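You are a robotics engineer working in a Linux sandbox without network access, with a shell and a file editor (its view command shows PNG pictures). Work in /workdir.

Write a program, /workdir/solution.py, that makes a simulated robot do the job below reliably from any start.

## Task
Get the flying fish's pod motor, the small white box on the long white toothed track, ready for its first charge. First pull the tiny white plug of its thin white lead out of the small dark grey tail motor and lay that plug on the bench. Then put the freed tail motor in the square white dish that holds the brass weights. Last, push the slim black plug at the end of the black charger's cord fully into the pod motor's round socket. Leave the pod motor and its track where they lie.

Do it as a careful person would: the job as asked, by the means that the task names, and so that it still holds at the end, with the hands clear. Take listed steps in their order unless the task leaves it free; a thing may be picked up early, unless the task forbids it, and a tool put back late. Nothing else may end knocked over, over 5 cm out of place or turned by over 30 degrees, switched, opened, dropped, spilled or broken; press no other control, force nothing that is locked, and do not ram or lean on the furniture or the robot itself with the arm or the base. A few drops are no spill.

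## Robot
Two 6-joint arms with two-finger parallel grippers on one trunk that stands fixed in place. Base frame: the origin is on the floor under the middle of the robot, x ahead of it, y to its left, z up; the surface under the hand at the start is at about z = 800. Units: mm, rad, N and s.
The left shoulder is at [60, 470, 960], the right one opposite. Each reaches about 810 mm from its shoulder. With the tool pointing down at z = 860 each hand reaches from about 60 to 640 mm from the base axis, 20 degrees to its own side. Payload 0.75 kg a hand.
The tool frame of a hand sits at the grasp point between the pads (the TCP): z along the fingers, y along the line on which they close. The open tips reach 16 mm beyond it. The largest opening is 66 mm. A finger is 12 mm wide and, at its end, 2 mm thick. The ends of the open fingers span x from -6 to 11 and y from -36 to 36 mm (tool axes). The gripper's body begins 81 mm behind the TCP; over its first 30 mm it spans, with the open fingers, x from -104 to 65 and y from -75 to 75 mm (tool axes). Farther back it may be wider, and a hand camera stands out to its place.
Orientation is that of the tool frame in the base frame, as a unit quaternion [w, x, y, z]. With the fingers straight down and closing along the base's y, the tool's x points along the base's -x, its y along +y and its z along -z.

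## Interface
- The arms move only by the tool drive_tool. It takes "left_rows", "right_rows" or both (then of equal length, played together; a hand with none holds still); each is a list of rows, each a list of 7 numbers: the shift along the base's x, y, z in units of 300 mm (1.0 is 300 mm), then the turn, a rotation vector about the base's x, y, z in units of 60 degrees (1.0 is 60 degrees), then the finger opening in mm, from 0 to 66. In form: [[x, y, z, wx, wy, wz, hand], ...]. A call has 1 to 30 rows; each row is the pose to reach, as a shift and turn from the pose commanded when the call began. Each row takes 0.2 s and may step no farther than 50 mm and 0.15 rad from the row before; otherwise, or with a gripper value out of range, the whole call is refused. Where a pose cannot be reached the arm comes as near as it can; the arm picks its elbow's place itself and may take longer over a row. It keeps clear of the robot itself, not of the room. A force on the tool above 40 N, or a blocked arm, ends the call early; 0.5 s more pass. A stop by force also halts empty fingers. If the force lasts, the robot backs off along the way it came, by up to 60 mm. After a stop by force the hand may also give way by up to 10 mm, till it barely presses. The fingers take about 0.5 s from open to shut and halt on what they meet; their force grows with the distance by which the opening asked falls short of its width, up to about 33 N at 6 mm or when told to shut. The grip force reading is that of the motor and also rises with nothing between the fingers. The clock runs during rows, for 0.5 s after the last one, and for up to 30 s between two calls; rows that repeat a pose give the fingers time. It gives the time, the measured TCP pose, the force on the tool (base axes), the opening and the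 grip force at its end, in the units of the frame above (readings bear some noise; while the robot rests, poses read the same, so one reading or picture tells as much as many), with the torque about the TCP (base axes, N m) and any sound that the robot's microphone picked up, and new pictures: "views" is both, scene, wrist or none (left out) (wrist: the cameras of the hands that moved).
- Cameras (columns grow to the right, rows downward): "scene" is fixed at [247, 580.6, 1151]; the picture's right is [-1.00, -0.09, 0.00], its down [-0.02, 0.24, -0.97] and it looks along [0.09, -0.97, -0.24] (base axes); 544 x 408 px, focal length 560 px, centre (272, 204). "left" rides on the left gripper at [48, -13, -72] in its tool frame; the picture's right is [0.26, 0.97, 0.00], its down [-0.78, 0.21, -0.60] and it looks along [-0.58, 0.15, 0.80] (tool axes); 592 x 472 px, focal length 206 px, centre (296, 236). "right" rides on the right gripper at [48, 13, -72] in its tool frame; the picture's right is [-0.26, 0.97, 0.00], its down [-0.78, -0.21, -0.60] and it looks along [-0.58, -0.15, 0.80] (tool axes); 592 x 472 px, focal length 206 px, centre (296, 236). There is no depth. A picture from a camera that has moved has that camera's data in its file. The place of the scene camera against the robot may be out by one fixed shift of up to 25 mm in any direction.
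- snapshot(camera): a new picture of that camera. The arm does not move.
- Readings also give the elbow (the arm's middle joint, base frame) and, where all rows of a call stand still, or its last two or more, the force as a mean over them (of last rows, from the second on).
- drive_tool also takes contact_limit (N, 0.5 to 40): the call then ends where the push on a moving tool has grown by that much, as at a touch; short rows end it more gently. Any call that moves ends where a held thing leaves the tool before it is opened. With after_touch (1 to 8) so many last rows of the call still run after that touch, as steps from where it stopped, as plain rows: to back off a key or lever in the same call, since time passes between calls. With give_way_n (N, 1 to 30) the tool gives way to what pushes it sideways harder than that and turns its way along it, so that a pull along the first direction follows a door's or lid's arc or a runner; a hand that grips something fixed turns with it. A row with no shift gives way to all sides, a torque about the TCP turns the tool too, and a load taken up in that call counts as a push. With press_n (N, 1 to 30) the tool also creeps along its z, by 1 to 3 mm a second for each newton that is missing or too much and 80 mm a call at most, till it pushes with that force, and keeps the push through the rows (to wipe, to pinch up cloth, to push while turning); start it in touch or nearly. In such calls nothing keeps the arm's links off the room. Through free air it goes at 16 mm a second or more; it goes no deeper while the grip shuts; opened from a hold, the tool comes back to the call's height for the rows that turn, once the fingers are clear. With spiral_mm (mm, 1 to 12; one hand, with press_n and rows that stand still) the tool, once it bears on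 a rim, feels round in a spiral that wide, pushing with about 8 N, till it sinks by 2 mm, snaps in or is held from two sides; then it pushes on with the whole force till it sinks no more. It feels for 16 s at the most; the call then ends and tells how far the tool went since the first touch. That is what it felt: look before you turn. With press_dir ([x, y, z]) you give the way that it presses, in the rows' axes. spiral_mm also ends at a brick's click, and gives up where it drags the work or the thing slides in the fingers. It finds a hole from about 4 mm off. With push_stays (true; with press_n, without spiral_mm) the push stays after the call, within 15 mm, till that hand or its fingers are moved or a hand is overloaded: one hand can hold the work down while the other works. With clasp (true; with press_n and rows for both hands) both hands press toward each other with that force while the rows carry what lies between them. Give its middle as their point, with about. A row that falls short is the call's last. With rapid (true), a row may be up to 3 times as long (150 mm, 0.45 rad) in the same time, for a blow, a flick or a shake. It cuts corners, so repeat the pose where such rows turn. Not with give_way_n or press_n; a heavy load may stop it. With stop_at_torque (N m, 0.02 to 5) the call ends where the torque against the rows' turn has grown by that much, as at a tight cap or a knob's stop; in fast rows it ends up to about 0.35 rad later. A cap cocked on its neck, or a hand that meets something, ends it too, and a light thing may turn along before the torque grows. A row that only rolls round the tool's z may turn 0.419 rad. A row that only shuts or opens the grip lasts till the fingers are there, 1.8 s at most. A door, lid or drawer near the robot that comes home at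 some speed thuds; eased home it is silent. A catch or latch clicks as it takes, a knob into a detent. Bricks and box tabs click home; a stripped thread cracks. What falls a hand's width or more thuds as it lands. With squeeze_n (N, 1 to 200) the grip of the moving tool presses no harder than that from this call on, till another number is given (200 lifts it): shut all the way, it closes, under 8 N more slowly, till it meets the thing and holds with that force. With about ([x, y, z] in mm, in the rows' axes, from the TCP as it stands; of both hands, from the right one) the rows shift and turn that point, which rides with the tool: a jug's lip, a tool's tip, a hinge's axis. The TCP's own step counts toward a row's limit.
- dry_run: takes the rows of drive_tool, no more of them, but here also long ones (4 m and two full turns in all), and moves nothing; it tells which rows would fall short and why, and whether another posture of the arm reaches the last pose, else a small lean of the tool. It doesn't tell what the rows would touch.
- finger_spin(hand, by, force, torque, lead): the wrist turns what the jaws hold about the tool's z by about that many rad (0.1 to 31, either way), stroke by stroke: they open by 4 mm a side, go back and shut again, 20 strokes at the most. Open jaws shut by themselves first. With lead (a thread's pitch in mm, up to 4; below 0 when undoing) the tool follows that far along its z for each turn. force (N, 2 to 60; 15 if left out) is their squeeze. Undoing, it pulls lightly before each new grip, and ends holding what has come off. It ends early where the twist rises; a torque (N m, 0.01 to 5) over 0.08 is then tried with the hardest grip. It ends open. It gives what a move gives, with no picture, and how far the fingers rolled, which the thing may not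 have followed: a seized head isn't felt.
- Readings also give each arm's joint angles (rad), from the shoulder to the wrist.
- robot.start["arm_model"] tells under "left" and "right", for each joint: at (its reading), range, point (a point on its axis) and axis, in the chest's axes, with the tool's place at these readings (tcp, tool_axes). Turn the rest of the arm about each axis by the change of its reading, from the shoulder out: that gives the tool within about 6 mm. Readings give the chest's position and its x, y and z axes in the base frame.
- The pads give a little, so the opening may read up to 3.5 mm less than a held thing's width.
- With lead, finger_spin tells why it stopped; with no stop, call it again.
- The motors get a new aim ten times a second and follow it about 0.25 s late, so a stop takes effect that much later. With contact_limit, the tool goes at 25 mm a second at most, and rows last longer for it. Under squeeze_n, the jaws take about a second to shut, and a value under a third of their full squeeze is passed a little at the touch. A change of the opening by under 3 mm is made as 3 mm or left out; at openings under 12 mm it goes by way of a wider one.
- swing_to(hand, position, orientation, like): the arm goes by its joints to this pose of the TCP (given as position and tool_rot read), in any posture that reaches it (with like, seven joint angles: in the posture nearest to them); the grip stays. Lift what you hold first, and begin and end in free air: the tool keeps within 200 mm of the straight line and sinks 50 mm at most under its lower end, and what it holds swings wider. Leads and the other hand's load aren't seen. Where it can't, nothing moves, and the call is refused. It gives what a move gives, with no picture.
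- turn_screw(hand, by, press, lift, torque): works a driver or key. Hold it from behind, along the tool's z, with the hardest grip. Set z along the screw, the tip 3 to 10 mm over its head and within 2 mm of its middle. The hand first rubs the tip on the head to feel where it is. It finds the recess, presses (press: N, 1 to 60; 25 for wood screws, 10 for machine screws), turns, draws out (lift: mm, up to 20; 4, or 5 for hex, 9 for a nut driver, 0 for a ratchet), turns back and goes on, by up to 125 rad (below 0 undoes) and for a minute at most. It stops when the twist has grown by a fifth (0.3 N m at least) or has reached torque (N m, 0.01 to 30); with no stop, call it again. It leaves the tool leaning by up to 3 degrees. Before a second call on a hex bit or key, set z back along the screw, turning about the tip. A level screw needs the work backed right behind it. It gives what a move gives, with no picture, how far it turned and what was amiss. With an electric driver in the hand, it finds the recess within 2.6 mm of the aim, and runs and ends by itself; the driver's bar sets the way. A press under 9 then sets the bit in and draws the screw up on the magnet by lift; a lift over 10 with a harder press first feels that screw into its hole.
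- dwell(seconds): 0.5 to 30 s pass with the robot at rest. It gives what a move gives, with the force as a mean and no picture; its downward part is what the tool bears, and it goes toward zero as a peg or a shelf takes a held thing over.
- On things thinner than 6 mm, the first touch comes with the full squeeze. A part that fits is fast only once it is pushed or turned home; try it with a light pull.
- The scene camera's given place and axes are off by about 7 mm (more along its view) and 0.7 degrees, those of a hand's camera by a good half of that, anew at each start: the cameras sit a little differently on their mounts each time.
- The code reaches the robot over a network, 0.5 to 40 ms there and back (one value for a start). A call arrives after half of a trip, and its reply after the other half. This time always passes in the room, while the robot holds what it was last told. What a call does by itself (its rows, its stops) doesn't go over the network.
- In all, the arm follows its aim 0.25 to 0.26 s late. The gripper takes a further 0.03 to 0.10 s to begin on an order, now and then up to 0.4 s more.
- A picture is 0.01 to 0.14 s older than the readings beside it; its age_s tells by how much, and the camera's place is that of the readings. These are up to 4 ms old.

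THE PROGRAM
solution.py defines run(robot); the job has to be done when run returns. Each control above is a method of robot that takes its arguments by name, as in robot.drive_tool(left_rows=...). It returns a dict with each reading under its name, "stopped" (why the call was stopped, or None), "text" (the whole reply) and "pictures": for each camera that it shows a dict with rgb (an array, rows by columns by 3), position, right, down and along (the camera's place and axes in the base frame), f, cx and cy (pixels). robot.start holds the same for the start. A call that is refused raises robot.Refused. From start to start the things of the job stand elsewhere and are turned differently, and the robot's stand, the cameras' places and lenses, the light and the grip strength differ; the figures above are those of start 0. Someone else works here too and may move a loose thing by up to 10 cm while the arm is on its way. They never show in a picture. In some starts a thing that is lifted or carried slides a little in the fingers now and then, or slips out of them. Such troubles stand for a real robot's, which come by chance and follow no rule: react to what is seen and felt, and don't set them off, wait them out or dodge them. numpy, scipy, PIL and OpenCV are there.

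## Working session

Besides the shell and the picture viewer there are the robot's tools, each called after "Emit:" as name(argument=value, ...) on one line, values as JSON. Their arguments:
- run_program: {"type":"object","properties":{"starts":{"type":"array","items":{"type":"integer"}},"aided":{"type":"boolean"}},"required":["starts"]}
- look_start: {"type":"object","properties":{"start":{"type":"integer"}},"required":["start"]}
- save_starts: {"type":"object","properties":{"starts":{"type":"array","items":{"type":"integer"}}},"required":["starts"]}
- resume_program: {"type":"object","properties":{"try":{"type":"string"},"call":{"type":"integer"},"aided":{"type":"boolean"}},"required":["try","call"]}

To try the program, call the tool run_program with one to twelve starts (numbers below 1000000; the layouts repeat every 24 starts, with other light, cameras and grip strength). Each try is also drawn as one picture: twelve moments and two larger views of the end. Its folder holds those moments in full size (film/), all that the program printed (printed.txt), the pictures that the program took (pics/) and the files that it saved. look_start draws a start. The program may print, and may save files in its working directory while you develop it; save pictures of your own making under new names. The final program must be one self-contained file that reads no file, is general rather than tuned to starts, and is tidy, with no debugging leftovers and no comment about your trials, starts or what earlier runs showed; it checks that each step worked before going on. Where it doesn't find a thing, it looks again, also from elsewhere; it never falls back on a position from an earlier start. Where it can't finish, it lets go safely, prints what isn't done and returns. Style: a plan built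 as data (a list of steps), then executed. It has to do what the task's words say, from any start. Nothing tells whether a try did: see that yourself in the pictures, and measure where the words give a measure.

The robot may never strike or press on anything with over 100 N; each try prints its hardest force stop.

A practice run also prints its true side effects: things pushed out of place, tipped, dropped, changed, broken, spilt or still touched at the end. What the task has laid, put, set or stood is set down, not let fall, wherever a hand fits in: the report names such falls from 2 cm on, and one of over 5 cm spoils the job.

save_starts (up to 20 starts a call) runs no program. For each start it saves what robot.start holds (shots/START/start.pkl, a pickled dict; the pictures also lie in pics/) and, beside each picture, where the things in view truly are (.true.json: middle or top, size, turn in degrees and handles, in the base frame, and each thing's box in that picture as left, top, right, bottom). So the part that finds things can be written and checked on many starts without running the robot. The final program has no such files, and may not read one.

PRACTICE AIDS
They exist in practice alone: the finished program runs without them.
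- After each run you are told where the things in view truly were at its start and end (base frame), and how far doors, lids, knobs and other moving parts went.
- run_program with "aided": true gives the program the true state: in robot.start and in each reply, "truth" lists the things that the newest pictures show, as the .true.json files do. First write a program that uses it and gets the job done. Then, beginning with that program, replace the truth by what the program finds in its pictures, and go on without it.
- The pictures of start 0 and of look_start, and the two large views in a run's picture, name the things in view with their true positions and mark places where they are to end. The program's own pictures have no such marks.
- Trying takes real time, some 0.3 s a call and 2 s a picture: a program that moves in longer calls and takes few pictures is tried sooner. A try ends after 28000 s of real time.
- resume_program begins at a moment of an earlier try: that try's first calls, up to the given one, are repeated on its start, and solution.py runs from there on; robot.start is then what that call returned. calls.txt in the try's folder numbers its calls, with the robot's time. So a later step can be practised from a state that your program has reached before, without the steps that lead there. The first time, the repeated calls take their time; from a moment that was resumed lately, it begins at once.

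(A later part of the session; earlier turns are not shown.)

View /workdir/v/a.png

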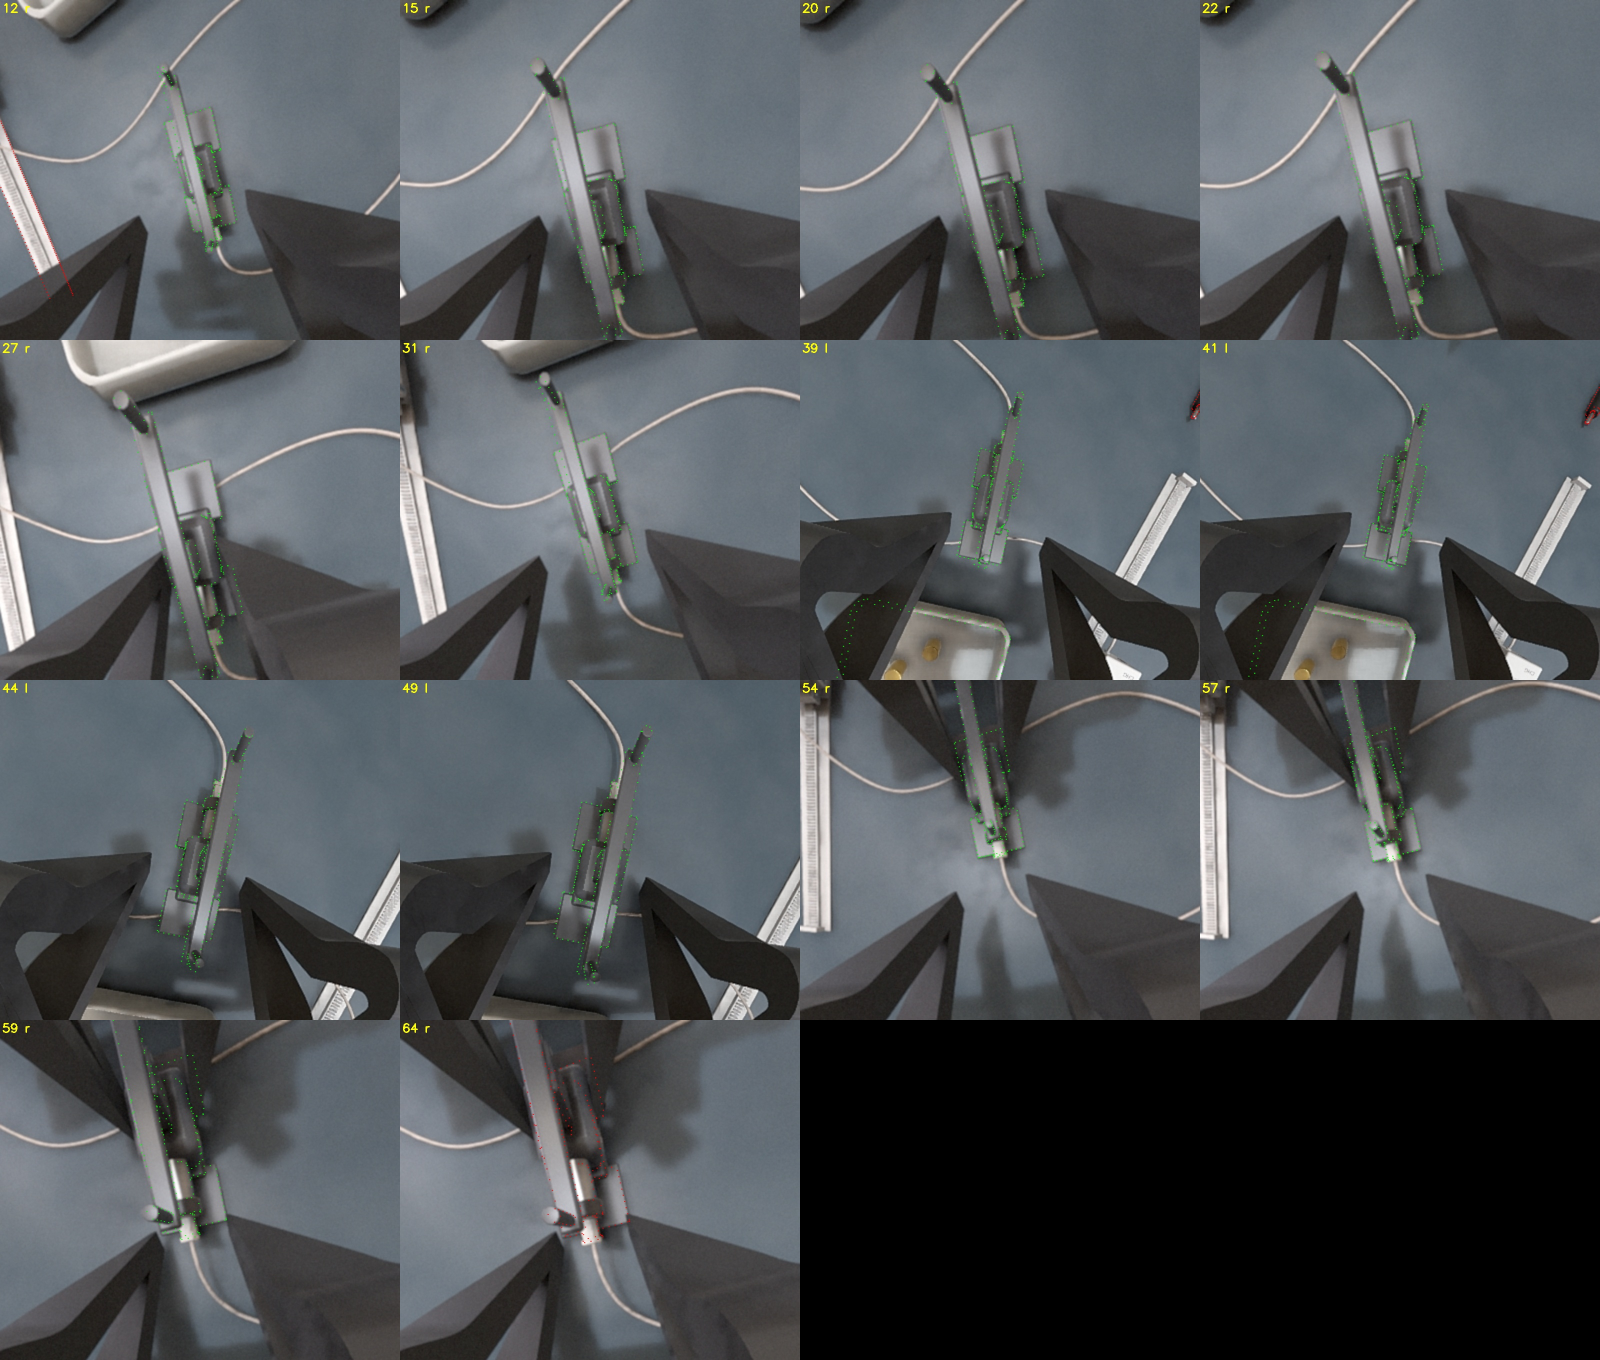

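```bash
cd /workdir; ls; wc -l src/*; cat src/a_geometry.py src/b_shapes.py
```

```text
an1.py
an2.py
body.py
build.sh
c1.py
c2.py
c3.py
c4.py
c5.py
calib.py
cf.py
core.py
dbg.py
dbgv.py
exp.py
fit_dish.py
geo.py
lib0.py
lib1.py
mk.sh
models0.py
mont.py
mount0.pkl
mounts.pkl
mounts_new.pkl
pics
replay.py
runs
sh.py
shots
show0.py
solution.py
src
start0
summ.py
summ2.py
t1.py
t2.py
t3.py
t4.py
v
views0.pkl
views1.pkl
views2.pkl
views3.pkl
views4.pkl
   92 src/a_geometry.py
  145 src/b_shapes.py
  186 src/c_vision.py
  135 src/d_arm.py
  131 src/e_world.py
   96 src/f_plan.py
  149 src/g_worker.py
   67 src/h_steps.py
 1001 total
"""Unplug the tail motor, put it in the dish and plug the charger into the pod motor.

The hand cameras match small solid models to the edges in their pictures. A Kalman filter turns
these matches into the poses of the things and into the errors of the arms' joint readings.
Lengths are in mm and angles in rad; a pose is a 4 x 4 matrix, a twist is (turn, shift).
"""
import itertools

import cv2
import numpy as np
from numpy.lib.stride_tricks import sliding_window_view
from numpy.linalg import inv, norm
from scipy.ndimage import map_coordinates
from scipy.spatial import ConvexHull
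from scipy.spatial.transform import Rotation

BENCH = 800.0
DEG = np.pi / 180
UP = np.array([0.0, 0.0, 1.0])


class Trouble(Exception):
    """A step did not work out."""


class Lost(Trouble):
    """A thing is not where it was expected."""

    def __init__(self, thing):
        super().__init__(f"the {thing.name} is not where it was expected")
        self.thing = thing


# ---------------------------------------------------------------- geometry

def pose(turn=(0, 0, 0), at=(0, 0, 0)):
    """Poses from rotation vectors and places; leading axes broadcast."""
    turn, at = np.broadcast_arrays(np.asarray(turn, float), np.asarray(at, float))
    result = np.zeros(turn.shape[:-1] + (4, 4))
    rotations = Rotation.from_rotvec(turn.reshape(-1, 3).copy()).as_matrix()
    result[..., :3, :3] = rotations.reshape(turn.shape + (3,))
    result[..., :3, 3] = at
    result[..., 3, 3] = 1
    return result


def shift(x=0.0, y=0.0, z=0.0):
    return pose(at=(x, y, z))


def upright(x, y, z, yaw):
    x, y, z, yaw = np.broadcast_arrays(x, y, z, yaw)
    return pose(yaw[..., None] * UP, np.stack([x, y, z], -1))


def place(poses):
    return poses[..., :3, 3]


def yaw_of(poses):
    return np.arctan2(poses[..., 1, 0], poses[..., 0, 0])


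def turn_of(poses):
    rotations = Rotation.from_matrix(poses[..., :3, :3].reshape(-1, 3, 3))
    return rotations.as_rotvec().reshape(poses.shape[:-2] + (3,))


def twist_of(poses):
    return np.concatenate([turn_of(poses), place(poses)], -1)


def nudged(poses, twist):
    return poses @ pose(twist[..., :3], twist[..., 3:])


def apply(poses, points):
    return np.asarray(points) @ np.swapaxes(poses[..., :3, :3], -1, -2) + place(poses)[..., None, :]


def wrap(angle):
    return (angle + np.pi) % (2 * np.pi) - np.pi


def spread(turns, shifts):
    """Covariance of a twist from deviations in degrees and mm."""
    return np.diag(np.r_[np.ones(3) * turns * DEG, np.ones(3) * shifts] ** 2)


def grid(*axes):
    return [values.ravel() for values in np.meshgrid(*axes, indexing="ij")]


# ---------------------------------------------------------------- shapes

DARK, PLAIN, BRIGHT, UNSEEN = -1, 0, 1, None


def box(xs, ys, zs, rounding=0.0):
    signs = np.array(list(itertools.product((-1, 1), repeat=3)))
    corners = np.array(list(itertools.product(xs, ys, zs)), float)
    if not rounding:
        return corners
    fan = (signs[1:] + 1) / norm(signs[1:] + 1, axis=1)[:, None]
    return (corners[:, None] + rounding * signs[:, None] * (fan - 1)).reshape(-1, 3)


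def rod(axis, centre, ends, radii, sides=20):
    angles = np.arange(sides) * 2 * np.pi / sides
    circle = np.c_[np.cos(angles), np.sin(angles)]
    return np.vstack([np.insert(centre + radius * circle, axis, end, axis=1)
                      for end, radius in zip(ends, np.ones(2) * radii)])


def rounded_sheet(half, radius, height):
    arc = np.linspace(0, np.pi / 2, 5)
    corner = np.c_[half - radius * (1 - np.cos(arc)), half - radius * (1 - np.sin(arc)), [height] * 5]
    return np.vstack([corner * (x, y, z) for x in (1, -1) for y in (1, -1) for z in (1, 0.999)])


def about(half):
    return -half, half


class Shape:
    """Convex parts, each with its tone against its surroundings, sampled along their edges."""

    def __init__(self, parts, step=1.5, creases=True, keep=None):
        self.parts = [points for points, _ in parts]
        self.faces, rows = [], []
        for index, (points, tone) in enumerate(parts):
            hull = ConvexHull(points)
            normals = hull.equations[:, :3]
            self.faces.append(np.unique(hull.equations.round(4), axis=0))
            for face, corner in itertools.product(range(len(normals)), range(3)):
                other = hull.neighbors[face, corner]
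                if tone is UNSEEN or other < face or normals[face] @ normals[other] > 0.9995:
                    continue
                start, end = points[np.delete(hull.simplices[face], corner)]
                count = max(1, round(norm(end - start) / step))
                for share in (np.arange(count) + 0.5) / count:
                    rows.append([*start + share * (end - start), *(end - start) / count,
                                 *normals[face], *normals[other], index, tone])
        rows = np.array([row for row in rows if keep is None or keep(*row[:3])])
        self.point, self.along, self.side_a, self.side_b = np.split(rows[:, :12], 4, axis=1)
        self.part, self.tone = rows[:, 12:].astype(int).T
        self.crease = creases & (np.sum(self.side_a * self.side_b, 1) < 0.6)
        self.middle = self.point.mean(0)

    def reversed(self, at):
        """The pose turned end for end about the middle of the first part."""
        middle = self.parts[0].mean(0)
        return at @ shift(*middle) @ pose(np.pi * UP) @ shift(*-middle)

    def edges_seen(self, eye):
        """Indices of the edge samples that show from this point, and which of them are outlines."""
        sight = self.point - eye
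        reach = norm(sight, axis=1)
        facing_a, facing_b = (-np.sum(sight * side, 1) / reach for side in (self.side_a, self.side_b))
        outline = facing_a * facing_b < 0
        seen = np.flatnonzero(outline | self.crease & (np.minimum(facing_a, facing_b) > 0.1))
        for index, faces in enumerate(self.faces):
            rate = sight[seen] @ faces[:, :3].T + 1e-9
            cut = -(faces[:, :3] @ eye + faces[:, 3] + 0.05) / rate
            enters = np.where(rate < 0, cut, -np.inf).max(1)
            leaves = np.where(rate > 0, cut, np.inf).min(1)
            seen = seen[(enters >= np.minimum(leaves, 1)) | (self.part[seen] == index)]
        return seen, outline[seen]


# Each thing's frame lies on the surface under it, with y along its length.
CAN_HEIGHT, GEARBOX_WIDTH, MOTOR_FOOT = 16.5, 21.3, (16.0, 38.0)
MOTOR_PARTS = [
    (box(about(GEARBOX_WIDTH / 2), about(13.9), (5.5, 26), 4.2), PLAIN),
    (box(about(10.8), about(15.1), (1, 4.3)), PLAIN),
    (box(about(16), (-38, -11.7), (0, 0.5)), PLAIN),
    (box(about(16), (11.7, 38), (0, 0.5)), PLAIN),
    (rod(1, (0, CAN_HEIGHT), (-28.3, -13.9), 4.9), PLAIN),
    (rod(1, (0, CAN_HEIGHT), (-33.7, -28.3), 6.3), PLAIN),
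    (box(about(3.6), about(5.6), (26, 41.2)), PLAIN),
    (box(about(3.2), about(40.4), (42.5, 43.5)), PLAIN),
    (rod(2, (0, 37), (43.5, 56.7), 1.5, 8), PLAIN),
    (rod(2, (0, -37), (43.5, 56.7), 1.5, 8), PLAIN)]
LEAD_PLUG_PARTS = [
    (box(about(3.1), (-42, -33.7), (14.7, 18.3)), BRIGHT),
    (box(about(3.8), (-43.1, -41.9), (14.3, 18.7)), BRIGHT)]

SOCKET = np.array([-6.7, -24.8, 28.7])
POD_PARTS = [
    (box((-15.2, 14.6), (SOCKET[1], 20.7), (19.5, 38.4)), BRIGHT),
    (box((-15.2, 14.6), (-18, 20.7), (6, 19.5)), UNSEEN),
    (box(about(12), about(27), (2, 13)), UNSEEN),
    (rod(1, SOCKET[::2], SOCKET[1] + np.array([-0.1, 0]), 3.2), DARK),
    (box((-5.5, -0.9), (6.6, 9.9), (38.4, 44.2)), DARK),
    (box(about(11.1), about(170), (0, 0.3)), BRIGHT)]

PLUG_RADIUS, PLUG_SHOULDER, PLUG_TIP = 4.5, 11.7, 20.7
PLUG_PARTS = [
    (rod(1, (0, PLUG_RADIUS), (-9.1, PLUG_SHOULDER), PLUG_RADIUS), DARK),
    (rod(1, (0, PLUG_RADIUS), (PLUG_SHOULDER, PLUG_TIP), 1.4), BRIGHT),
    (rod(1, (0, PLUG_RADIUS), (-18.8, -9.1), (3.3, 4.25)), DARK)]

DISH_FLOOR, DISH_RIM, DISH_INSIDE = 4.0, 22.0, 44.5
DISH_PARTS = [(rounded_sheet(50, 10.8, DISH_RIM), BRIGHT), (rounded_sheet(47, 8, DISH_RIM), DARK)]

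WEIGHT_RADIUS, WEIGHT_HEIGHT = 5.5, 14.0
WEIGHT_PARTS = [(rod(2, (0, 0), (0, WEIGHT_HEIGHT), WEIGHT_RADIUS), DARK)]


def on_pod_outline(x, y, z):
    """Leaves out the cut ends of the track and the seam between the two halves of the box."""
    return abs(y) < 169 and not (abs(z - 19.5) < 0.1 and y > -20)


SHAPES = {
    "plugged motor": Shape(MOTOR_PARTS + LEAD_PLUG_PARTS),
    "motor": Shape(MOTOR_PARTS),
    "pod": Shape(POD_PARTS, keep=on_pod_outline),
    "plug": Shape(PLUG_PARTS, step=1.0),
    "dish": Shape(DISH_PARTS, step=2.5, creases=False),
    "weight": Shape(WEIGHT_PARTS, creases=False)}

# The hand in its tool frame; a finger's y counts outward from its pad.
TIP = np.array([3.8, 0.0, 15.0])
FINGER_END = np.vstack([box((-1.15, 8.8), (0, 1.6), [15]), box((-16.75, 18.05), (4.15, 20.8), [-30])])
KNUCKLE = np.vstack([box((-17, 23), (4, 24), (-27, -30)), box(about(30), (4, 34), (-56, -81))])
HAND_BODY = [box(about(22), about(75), (-81, -112)), box((43, 67), about(30), (-65, -89)),
             box((-108, -22), about(24), (-108, -150)), box(about(36), about(36), (-112, -200))]


def pair(points, opening):
    return [(points + (0, opening / 2, 0)) * (1, side, 1) for side in (1, -1)]


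def hand_parts(opening):
    return pair(FINGER_END, opening) + pair(KNUCKLE, opening) + HAND_BODY
```

```bash
cd /workdir; cat src/c_vision.py src/d_arm.py
```

```text
# ---------------------------------------------------------------- pictures

def sample(image, pixels):
    return map_coordinates(image, [pixels[..., 1], pixels[..., 0]], order=1)


class View:
    """One picture of a hand camera. Poses given to it are in the camera's frame."""

    DIRECTIONS = 16
    BORDER = 64

    def __init__(self, picture):
        self.rgb = picture["rgb"].astype(np.float32)
        self.focal = picture["f"]
        self.centre = np.array([picture["cx"], picture["cy"]]) - 0.5
        self.grey = self.rgb.mean(2)
        self.fine = self.slopes(0.8)
        self.coarse = self.direction_maps()
        self.cover([])

    def slopes(self, blur):
        """Gradients of brightness and of tint, relative to the brightness around."""
        around = 2 * (cv2.GaussianBlur(self.grey, (0, 0), 6) + 15)
        tint = self.rgb @ np.float32([1.5, -0.9, -0.6])
        layers = cv2.GaussianBlur(self.grey, (0, 0), blur), cv2.GaussianBlur(tint, (0, 0), blur + 0.4)
        return [cv2.Sobel(layer, -1, dx, 1 - dx, ksize=1) / around for layer in layers for dx in (1, 0)]

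    @staticmethod
    def strength(slopes, normal, tone):
        """How clearly an edge with this outward normal and tone shows in these gradients."""
        parts = []
        for dx, dy in (slopes[:2], slopes[2:]):
            across = dx * normal[..., 0] + dy * normal[..., 1]
            parts.append(across * across * across / (dx * dx + dy * dy + 1e-9))
        return np.where(tone == PLAIN, np.sqrt(parts[0] ** 2 + parts[1] ** 2), np.maximum(-tone * parts[0], 0))

    def direction_maps(self):
        """Widened edge strength for each direction: first for toned edges, then for plain ones."""
        slopes, maps = self.slopes(1.0), []
        for tone, full in ((BRIGHT, 0.12), (PLAIN, 0.05)):
            layers = []
            for angle in np.arange(self.DIRECTIONS) * 2 * np.pi / self.DIRECTIONS:
                found = self.strength(slopes, np.float32([np.cos(angle), np.sin(angle)]), tone)
                found = cv2.dilate(np.minimum(found / full, 1), np.ones((2, 2)), anchor=(0, 0))
                layers.append(cv2.filter2D(found, -1, np.full((2, 2), 0.25), anchor=(1, 1)))
            maps += list(layers - 0.7 * cv2.blur(np.mean(layers, 0), (5, 5)))
        maps = 100 * np.array(maps)
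        maps[self.DIRECTIONS:, self.white_areas()] = 0
        return maps.astype(np.int8)

    def white_areas(self):
        """Broad bright patches and their borders, whose many edges would pass for any plain shape."""
        bright = cv2.medianBlur(self.grey.astype(np.uint8), 7) > 1.7 * np.median(self.grey[:160])
        return cv2.dilate(bright.astype(np.uint8), np.ones((7, 7))) > 0

    def project(self, points):
        return points[..., :2] / np.maximum(points[..., 2:], 3) * self.focal + self.centre

    def ray(self, pixels):
        return np.insert((pixels - self.centre) / self.focal, 2, 1, axis=-1)

    def cover(self, parts):
        """Marks what these convex parts hide."""
        free = np.zeros(self.grey.shape, np.uint8)
        free[1:-1, 1:-1] = 1
        for points in parts:
            if points[:, 2].max() > 3:
                cv2.fillConvexPoly(free, cv2.convexHull(self.project(points).round().astype(np.int32)), 0)
        self.free = cv2.erode(free, np.ones((5, 5))).astype(np.float32)
        self.padded = None

    def edges(self, shape, at):
        """The shape's edge samples: points, pixels, outward normals, tones and weights."""
        seen, outline = shape.edges_seen(place(inv(at)))
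        points = apply(at, shape.point[seen])
        pixels = self.project(points)
        run = self.project(apply(at, shape.point[seen] + shape.along[seen])) - pixels
        length = norm(run, axis=1) + 1e-9
        outward = self.project(points + (shape.side_a + shape.side_b)[seen] @ at[:3, :3].T / 10) - pixels
        normals = run[:, ::-1] * (1, -1) / length[:, None]
        normals *= np.sign(np.sum(normals * outward, 1))[:, None]
        weights = np.minimum(length, 3) * (points[:, 2] > 20)
        return shape.point[seen], pixels, normals, shape.tone[seen] * outline, weights

    def pixel_rates(self, at, points):
        """How the pixels of these points of a thing move with a twist of the thing."""
        there = apply(at, points)
        rates = np.concatenate([np.tile(np.eye(2), (len(there), 1, 1)),
                                -(there[:, :2] / there[:, 2:])[..., None]], 2)
        rates = rates * (self.focal / there[:, 2, None, None]) @ at[:3, :3]
        return np.concatenate([np.cross(points[:, None], rates), rates], 2)

    def slide(self, shape, at, window):
        """Scores of the shape's central edges for all shifts of up to window pixels."""
        points, pixels, normals, tones, weights = self.edges(shape, at)
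        spots = pixels.round().astype(int) + self.BORDER - window
        limit = np.array(self.grey.shape[::-1]) + 2 * (self.BORDER - window)
        weights = weights * (norm(points, axis=1) < 70)
        usable = weights * np.all((spots >= 0) & (spots < limit), 1)
        if usable.sum() < 20:
            return np.zeros((2 * window + 1,) * 2)
        if self.padded is None:
            self.padded = np.pad(self.coarse * (self.free > 0), [(0, 0)] + [(self.BORDER,) * 2] * 2)
        picks = np.searchsorted(np.cumsum(usable), np.linspace(0.002, 0.998, 150) * usable.sum())
        angles = np.arctan2(normals[:, 1], normals[:, 0]) + np.pi * (tones == DARK)
        layers = np.round(angles * self.DIRECTIONS / (2 * np.pi)).astype(int) % self.DIRECTIONS
        layers += self.DIRECTIONS * (tones == PLAIN)
        windows = sliding_window_view(self.padded, (2 * window + 1,) * 2, axis=(1, 2))
        total = windows[layers[picks], spots[picks, 1], spots[picks, 0]].sum(0, dtype=np.int16)
        return total * (usable.sum() / weights.sum() / (100 * len(picks)))

    def nearest_edges(self, pixels, normals, tones, radius):
        """For each sample, the distance along its normal to the best edge, and that edge's strength."""
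        steps = np.arange(-radius - 0.5, radius + 0.6, 0.5)
        line = pixels[:, None] + steps[:, None] * normals[:, None]
        found = self.strength([sample(s, line) for s in self.fine], normals[:, None], tones[:, None])
        before, middle, after = found[:, :-2], found[:, 1:-1], found[:, 2:]
        merit = np.minimum(middle, 0.06 + 0.15 * middle) * np.exp(-(steps[1:-1] / radius) ** 2)
        merit *= (middle >= before) & (middle > after)
        best = np.arange(len(pixels)), merit.argmax(1)
        bend = np.minimum(before[best] - 2 * middle[best] + after[best], -1e-9)
        distance = steps[best[1] + 1] + np.clip((before[best] - after[best]) / bend / 4, -0.5, 0.5)
        return distance, middle[best] * (merit[best] > 0)

    def refine(self, shape, at, guess, doubt):
        """Draws the shape onto the edges; gives a Match, or None if too little of it shows."""
        for radius in (5, 4, 3, 2.5, 2, 1.5, 1.5):
            edges = self.edges(shape, at)
            shows = (sample(self.free, edges[1]) > 0.99) & (edges[4] > 0)
            points, pixels, normals, tones, weights = (values[shows] for values in edges)
            if weights.sum() < 25:
                return None
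            distance, strength = self.nearest_edges(pixels, normals, tones, radius)
            clear = np.minimum(strength / np.where(tones == PLAIN, 0.04, 0.08), 1)
            rates = np.einsum("pi,pij->pj", normals, self.pixel_rates(at, points))
            pull, step = inv(doubt) @ twist_of(inv(at) @ guess), np.zeros(6)
            for _ in range(3):
                trust = 0.3 * weights * clear / (1 + (3 * (distance - rates @ step) / radius) ** 2)
                information = rates.T * trust @ rates
                step = np.linalg.solve(information + inv(doubt), rates.T * trust @ distance + pull)
            at = nudged(at, step)
        hit = weights * clear * np.exp(-(distance - rates @ step) ** 2)
        central = norm(edges[0], axis=1) < 70
        off = twist_of(inv(guess) @ at)
        return Match(at, information, hit[central[shows]].sum(), weights[central[shows]].sum(),
                     edges[4][central].sum(), off @ inv(doubt) @ off)

    def share_shown(self, shape, at):
        points, pixels, _, _, weights = self.edges(shape, at)
        weights = weights * (norm(points, axis=1) < 70)
        return weights @ sample(self.free, pixels) / max(weights.sum(), 1)

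    def candidates(self, shape, trials, doubt):
        """The trial poses, each slid to where it fits best within this covariance; best first."""
        ranked = []
        for at in trials:
            rates = self.pixel_rates(at, shape.middle[None])[0]
            scatter = rates @ doubt @ rates.T + 4 * np.eye(2)
            window = int(min(3.5 * np.sqrt(scatter.diagonal().max()), 40))
            scores = self.slide(shape, at, window)
            best = np.array(np.unravel_index(scores.argmax(), scores.shape))[::-1] - window
            ranked.append((scores.max(), nudged(at, doubt @ rates.T @ inv(scatter) @ best)))
        return [at for score, at in sorted(ranked, key=lambda entry: -entry[0]) if score > 0]

    def match(self, shape, guess, doubt):
        """The best Match around a guess of this covariance, or None."""
        draws = np.random.default_rng(0).multivariate_normal(np.zeros(6), 1.5 * doubt, 40)
        starts = [guess] + self.candidates(shape, [guess, *nudged(guess, draws)], doubt)[:3]
        return best_of(self.refine(shape, at, guess, doubt) for at in starts)


class Match:
    """A shape's pose in a camera's frame, with the share of its visible edges that were found."""

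    def __init__(self, at, information, found, visible, whole, surprise):
        self.at, self.information, self.surprise = at, information, surprise
        self.quality = found / max(visible, 1)
        self.shown = visible / max(whole, 1)
        self.merit = (self.quality - 0.25) * np.sqrt(self.shown) - 0.003 * surprise


def best_of(matches):
    return max(filter(None, matches), key=lambda match: match.merit, default=None)


# ---------------------------------------------------------------- arms

JOINTS = [0, 1, 3, 4, 5, 6]
DEAD_BAND = np.array([3, 15, 7, 3, 4, 3]) * 1e-3


def aim(tip, heading, lean):
    """Tool poses with the fingertips at tip, the camera facing heading and the fingers slanting that way."""
    slant = pose(-np.asarray(lean)[..., None] * np.array([0, 1, 0])) @ pose((np.pi, 0, 0))
    return upright(*np.moveaxis(np.asarray(tip, float), -1, 0), heading) @ slant @ shift(*-TIP)


def tip_of(tools):
    return apply(tools, [TIP])[..., 0, :]


def camera_pose(picture):
    axes = np.transpose([picture[name] for name in ("right", "down", "along")])
    return pose(Rotation.from_matrix(axes).as_rotvec(), picture["position"])


class Arm:
    """Kinematics and readings of one arm, and the estimated errors of its joints and camera."""

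    def __init__(self, side, start):
        self.side = side
        model = start["arm_model"][side]
        chest = pose(Rotation.from_matrix(np.transpose(start["chest axes"])).as_rotvec(),
                     start["chest position"])
        self.rest = np.array(model["at"])[JOINTS]
        self.limits = np.array(model["range"])[JOINTS]
        self.points = apply(chest, model["point"])[JOINTS]
        self.axes = np.array(model["axis"])[JOINTS] @ chest[:3, :3].T
        self.axes /= norm(self.axes, axis=1)[:, None]
        self.rest_tool = chest @ pose(Rotation.from_matrix(np.transpose(model["tool_axes"])).as_rotvec(),
                                      model["tcp"])
        self.shoulder = self.points[1]
        self.wrist_length = (place(self.rest_tool) - self.points[4]) @ self.rest_tool[:3, 2]
        self.read(start)
        self.offsets = np.zeros(6)
        self.command, self.lag = self.joints, np.zeros(6)
        self.asked_opening = min(self.opening, 66.0)
        self.mount = inv(self.reading) @ camera_pose(start["pictures"][side])
        self.calibrated = False

    def read(self, reply):
        w, x, y, z = reply[self.side + "_tool_rot"]
        self.reading = pose(Rotation.from_quat([x, y, z, w]).as_rotvec(), reply[self.side + "_position"])
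        self.joints = self.inverse(self.reading, np.array(reply[self.side + "_joint angles"])[JOINTS])
        self.opening = reply[self.side + "_grip_width"]
        self.force = np.array(reply[self.side + "_wrist_force"])

    @property
    def tool(self):
        return self.forward(self.joints + self.offsets)[0]

    @property
    def camera(self):
        return self.tool @ self.mount

    def forward(self, joints):
        """The tool's pose, and the joints' axes and points on them."""
        chain, axes, points = np.eye(4), [], []
        for index, (axis, point) in enumerate(zip(self.axes, self.points)):
            turn = pose((joints - self.rest)[..., index, None] * axis)
            turn[..., :3, 3] = point - turn[..., :3, :3] @ point
            chain = chain @ turn
            axes.append(chain[..., :3, :3] @ axis)
            points.append(chain[..., :3, :3] @ point + place(chain))
        return chain @ self.rest_tool, np.stack(axes, -2), np.stack(points, -2)

    def rates(self, at):
        """The twist, in its own frame, of a pose that rides on the tool, per turn of each joint."""
        _, axes, points = self.forward(self.joints + self.offsets)
        return np.hstack([axes @ at[:3, :3], np.cross(axes, place(at) - points) @ at[:3, :3]]).T

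    def inverse(self, tools, joints):
        """The joint angles near the given ones that bring the tool nearest to these poses."""
        for _ in range(25):
            there, axes, points = self.forward(joints)
            miss = np.concatenate([200 * turn_of(tools @ inv(there)), place(tools) - place(there)], -1)
            rates = np.concatenate([200 * axes, np.cross(axes, place(there)[..., None, :] - points)], -1)
            normal = rates @ np.swapaxes(rates, -1, -2) + 50 * np.eye(6)
            step = np.linalg.solve(normal, rates @ miss[..., None])[..., 0]
            joints = joints + step / np.maximum(1, np.abs(step).max(-1, keepdims=True) / 0.4)
            if np.abs(step).max() < 1e-5:
                break
        return joints

    def wrist(self, tools):
        """The wrist's centre as seen from the shoulder."""
        return place(tools) - self.wrist_length * tools[..., :3, 2] - self.shoulder

    def bearing(self, tools):
        wrist = self.wrist(tools)
        return np.arctan2(wrist[..., 1], wrist[..., 0])

    def roll(self, tools):
        """The hand's yaw against the arm's plane; the last joint keeps it from passing a half turn."""
        return wrap(np.arctan2(-tools[..., 0, 1], tools[..., 1, 1]) - self.bearing(tools))

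    def posture(self, tools):
        """Joint angles for these poses, with the elbow up and the wrist bent down."""
        seed = np.zeros(tools.shape[:-2] + (6,)) + (0, 0.5, 1.4, 0, 1.0, 0)
        for joint, angle in ((0, self.bearing), (5, self.roll)):
            seed[..., joint] = self.rest[joint] + np.sign(self.axes[joint, 2]) * (
                angle(tools) - angle(self.rest_tool))
        return self.inverse(tools, seed)

    def path(self, goal, step):
        """Tool poses on a straight way to the goal, turning the way that the last joint allows."""
        start = self.tool
        spin = self.roll(goal) - self.roll(start) + wrap(self.bearing(goal) - self.bearing(start))
        rest = turn_of(pose(-spin * UP) @ goal @ inv(start))
        way = tip_of(goal) - tip_of(start)
        count = int(np.ceil(max(norm(way) / step, (abs(spin) + norm(rest)) / 0.09, 1)))
        share = np.arange(1, count + 1)[:, None] / count
        turned = pose(share * spin * UP) @ pose(share * rest) @ pose(turn_of(start))
        return pose(at=tip_of(start) + share * way) @ turned @ shift(*-TIP)

    def rows(self, tools):
        """Rows through these poses that also take up each joint's dead band when it reverses."""
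        before = self.forward(self.joints + self.lag)[0]
        joints, commands = self.joints, []
        for tool in tools:
            goal = self.inverse(tool, joints + self.offsets) - self.offsets
            self.lag = np.clip(self.lag + 12 * (goal - joints), -DEAD_BAND, DEAD_BAND)
            joints = goal
            commands.append(joints + self.lag)
        self.command = commands[-1]
        commands = self.forward(np.array(commands))[0]
        return np.c_[(place(commands) - place(before)) / 300, turn_of(commands @ inv(before)) / (60 * DEG),
                     [self.asked_opening] * len(commands)].tolist()
```

```bash
cd /workdir; cat src/e_world.py src/f_plan.py
```

```text
# ---------------------------------------------------------------- what is known

JOINT_PLAY = np.diag((np.array([0.3, 0.3, 0.4, 0.7, 0.7, 0.7]) * DEG) ** 2)
MODEL_ERROR = spread(0.3, 0.3)


def on_surface(turn, slide):
    """Covariance of a thing that stands on a surface."""
    return spread((0.3, 0.3, turn), (slide, slide, 0.3))


class Thing:
    """A thing's shape and its pose: in the base frame, or in the tool frame of the arm that holds it."""

    def __init__(self, name, shape, least_quality):
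        self.name, self.shape, self.least_quality = name, SHAPES[shape], least_quality
        self.surface = BENCH
        self.local = self.holder = None

    def accepts(self, match):
        return bool(match) and match.quality > self.least_quality and match.shown > 0.3 and match.surprise < 45

    @property
    def at(self):
        return self.holder.tool @ self.local if self.holder else self.local

    def parts(self):
        return [apply(self.at, points) for points in self.shape.parts]


class World:
    """Kalman filter over the arms' joint offsets and the things' poses."""

    def __init__(self, arms, things):
        self.arms, self.things = arms, things
        self.slot = {owner: slice(6 * index, 6 * index + 6) for index, owner in enumerate(arms + things)}
        self.covariance = np.eye(6 * len(self.slot)) * (2.2 * DEG) ** 2

    def loosen(self, owner, covariance):
        self.covariance[self.slot[owner], self.slot[owner]] += covariance

    def assume(self, thing, at, covariance, holder=None):
        """Starts afresh with a thing at this pose in the base frame."""
        thing.holder, thing.local = holder, inv(holder.tool) @ at if holder else at
        self.covariance[self.slot[thing]] = self.covariance[:, self.slot[thing]] = 0
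        self.loosen(thing, covariance)

    def expect(self, arm, thing):
        """A thing's pose in an arm's camera, its dependence on the state, and its covariance."""
        rates = np.zeros((6, len(self.covariance)))
        rates[:, self.slot[thing]] = np.eye(6)
        rates[:, self.slot[arm]] = -arm.rates(thing.at)
        if thing.holder:
            rates[:, self.slot[thing.holder]] += thing.holder.rates(thing.at)
        return inv(arm.camera) @ thing.at, rates, rates @ self.covariance @ rates.T + MODEL_ERROR

    def learn(self, arm, thing, match):
        guess, rates, doubt = self.expect(arm, thing)
        gain = self.covariance @ rates.T @ inv(doubt)
        change = gain @ twist_of(inv(guess) @ match.at)
        self.covariance -= gain @ (doubt - inv(inv(doubt) + match.information)) @ gain.T
        self.covariance = (self.covariance + self.covariance.T) / 2
        for other in self.arms:
            other.offsets = other.offsets + change[self.slot[other]]
        for other in self.known():
            other.local = nudged(other.local, change[self.slot[other]])

    def known(self):
        return [thing for thing in self.things if thing.local is not None]

    def prepare(self, view, arm, thing=None):
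        """Marks what the hands and the other held things hide from this arm's camera."""
        parts = [apply(other.tool, points) for other in self.arms for points in hand_parts(other.opening)
                 if other is not arm or points[:, 0].max() < 40]
        parts += [points for other in self.known() if other.holder and other is not thing
                  for points in other.parts()]
        view.cover([apply(inv(arm.camera), points) for points in parts])

    def track(self, view, arm, thing):
        """Matches a thing near where it is expected."""
        self.prepare(view, arm, thing)
        guess, _, doubt = self.expect(arm, thing)
        return view.match(thing.shape, guess, doubt)

    def in_sight(self, view, arm, thing):
        """Whether enough of a thing should show, from near and steep enough, for a safe match."""
        self.prepare(view, arm, thing)
        sight = place(arm.camera) - place(thing.at)
        return (norm(sight) < min(420, 2 * sight[2])
                and view.share_shown(thing.shape, inv(arm.camera) @ thing.at) > 0.6)

    def search(self, view, arm, thing, region, turns):
        """The best match of a thing standing anywhere in a region (x range, y range) at these yaws."""
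        self.prepare(view, arm, thing)
        eye = inv(arm.camera)
        tile = np.clip(0.3 * (place(arm.camera)[2] - thing.surface), 30, 90)
        x, y, yaw = grid(*(np.arange(low + tile / 2, high + tile / 2, tile) for low, high in region), turns)
        trials = upright(x, y, thing.surface, yaw)
        there = place(eye @ trials)
        inside = np.all(np.abs(view.project(there) - view.centre) < view.centre + 20, 1)
        trials = eye @ trials[inside & (norm(there, axis=1) < 450)]
        best = best_of(view.refine(thing.shape, at, *self.standing(arm, thing, at))
                       for at in view.candidates(thing.shape, trials, on_surface(0, tile / 5))[:12])
        return best and best_of(view.match(thing.shape, *self.standing(arm, thing, at))
                                for at in (best.at, thing.shape.reversed(best.at)))

    def standing(self, arm, thing, at):
        """Guess and covariance for a thing seen at a rough pose, given only what it stands on."""
        found = arm.camera @ at
        eye, middle = place(arm.camera), apply(found, [thing.shape.middle])[0]
        middle = eye + (middle - eye) * (thing.surface + thing.shape.middle[2] - eye[2]) / (middle - eye)[2]
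        found = upright(*middle, yaw_of(found)) @ shift(*-thing.shape.middle)
        rates = arm.rates(found)
        doubt = rates @ self.covariance[self.slot[arm], self.slot[arm]] @ rates.T + on_surface(5, 5)
        return inv(arm.camera) @ found, doubt

    def adopt(self, arm, thing, match):
        """Takes over a match of a thing whose place was not known."""
        found = arm.camera @ match.at
        self.assume(thing, upright(*place(found)[:2], thing.surface, yaw_of(found)), on_surface(30, 50))
        self.learn(arm, thing, match)


def match_fingers(view, arm):
    """Matches the outline of the open fingers, which shows where the camera really sits."""
    fingers = Shape([(points, DARK) for points in pair(FINGER_END, arm.opening)], step=0.7, creases=False,
                    keep=lambda x, y, z: z > (-15 if x > 0 else -29))
    view.cover([])
    return view.match(fingers, inv(arm.mount), spread(0.3, (3.0, 3.0, 4.0)))


# ---------------------------------------------------------------- choosing grips and places

def edge_points(parts, step):
    return Shape([(points, PLAIN) for points in parts], step).point


def block(at, xs, ys, top):
    """An obstacle: an upright prism over a rectangle in the frame at."""
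    return inv(at @ shift(np.mean(xs), np.mean(ys))), np.array([np.ptp(xs) / 2, np.ptp(ys) / 2, top])


def clearance(poses, points, obstacles):
    """For each pose, the least distance of these points of it from the obstacles."""
    least = np.full(poses.shape[:-2], 100.0)
    for frame, size in obstacles:
        there = apply(frame @ poses, points)
        there[..., :2] = np.abs(there[..., :2])
        least = np.minimum(least, norm(np.maximum(there - size, 0), axis=-1).min(-1))
    return least


def ease(arm, tools, opening, obstacles, room=12.0):
    """How well an arm takes these poses: 1 is with comfort, 0 is at one of its limits."""
    result = np.minimum((595 - norm(arm.wrist(tools), axis=-1)) / 30, 1)
    near = result > 0
    if near.any():
        tools = tools[near]
        joints = arm.posture(tools) - arm.offsets
        to_limit = np.minimum(joints - arm.limits[:, 0], arm.limits[:, 1] - joints).min(-1)
        body_height = apply(tools, np.vstack(HAND_BODY))[..., 2].min(-1) - BENCH
        free = clearance(tools, edge_points(hand_parts(opening), 25), obstacles)
        result[near] = np.min([result[near], (to_limit - 0.05) / 0.2, (joints[:, 4] - 0.15) / 0.25,
                               (body_height - 30) / 15, free / room - 0.1], 0)
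    return result


def motor_grip(side, lean):
    """The tool in the motor's frame, across the gearbox; side 1 is from the end with the lead."""
    return aim((0, 0, 16.5), side * np.pi / 2, lean)


MOTOR_OPENING = 46
HOLDING_GRIP = motor_grip(-1, 32 * DEG)
LEAD_PLUG_GRIP = aim((0, -40.3, 12), np.pi / 2, 32 * DEG)
PULL_LENGTH = 35.0
POD_GRIP = aim((-0.3, 7, 25), -np.pi / 2, 33 * DEG)
PLUG_GRIP = aim((0, 1.0, 2.9), np.pi / 2, 32 * DEG)


def best_carry(arms, start, goals, worth, obstacles, room=12.0):
    """The best way to carry the motor to one of the goals: (score, arm, grip, goal)."""
    options = []
    for arm, side, lean in itertools.product(arms, (1, -1), (24, 30, 36)):
        grip = motor_grip(side, lean * DEG)
        first = ease(arm, (start @ grip)[None], MOTOR_OPENING, obstacles)[0]
        if first > 0:
            score = np.minimum(first, ease(arm, goals @ grip, GEARBOX_WIDTH + 6, obstacles, room))
            turn = np.abs(arm.roll(goals @ grip) - arm.roll(start @ grip))
            score = np.where(turn < 2.2, np.minimum(score, worth), -1)
            index = np.argmax(score - 0.03 * turn)
            options.append((score[index] - 0.03 * turn[index] - 0.002 * lean, arm, grip, goals[index]))
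    return max(options, key=lambda option: option[0], default=(-1, None, None, None))


def spots_around(start, obstacles):
    """Free places on the bench for the motor around its present one, and how free each is."""
    x, y, yaw = grid(np.arange(-135, 136, 15), np.arange(-135, 136, 15), np.arange(-60, 61, 15) * DEG)
    spots = upright(x + place(start)[0], y + place(start)[1], BENCH, yaw + yaw_of(start))
    free = clearance(spots, edge_points([box(about(16), (-85, 42), (0, 1))], 12), obstacles) / 20 - 0.1
    return spots[free > 0.3], np.minimum(free[free > 0.3], 1)


def room_in_dish(spots, weights):
    """The motor's least distance from the walls and the weights; all is in the dish's frame."""
    corners = apply(spots, box(about(MOTOR_FOOT[0]), about(MOTOR_FOOT[1]), [0]))[..., :2]
    beyond = np.abs(corners) - (DISH_INSIDE - 8)
    room = (8 - norm(np.maximum(beyond, 0), axis=-1)).min(-1)
    for weight in weights:
        beyond = np.abs(apply(inv(spots), [[*weight, 0]])[:, 0, :2]) - MOTOR_FOOT
        room = np.minimum(room, norm(np.maximum(beyond, 0), axis=-1) - WEIGHT_RADIUS)
    return room


def berths(weights):
    """The roomiest pose for the motor along each wall, both ways round, with the room it leaves."""
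    poses, rooms = [], []
    across, along = grid(np.arange(15, 27, 0.5), np.arange(-3, 3.1, 1))
    for wall in range(4):
        spots = pose(wall * np.pi / 2 * UP) @ upright(across, along, DISH_FLOOR, 0)
        room = room_in_dish(spots, weights)
        index = np.argmax(room - 0.02 * np.abs(along))
        poses += [spots[index], spots[index] @ pose(np.pi * UP)]
        rooms += [room[index]] * 2
    return np.array(poses), np.array(rooms)
```

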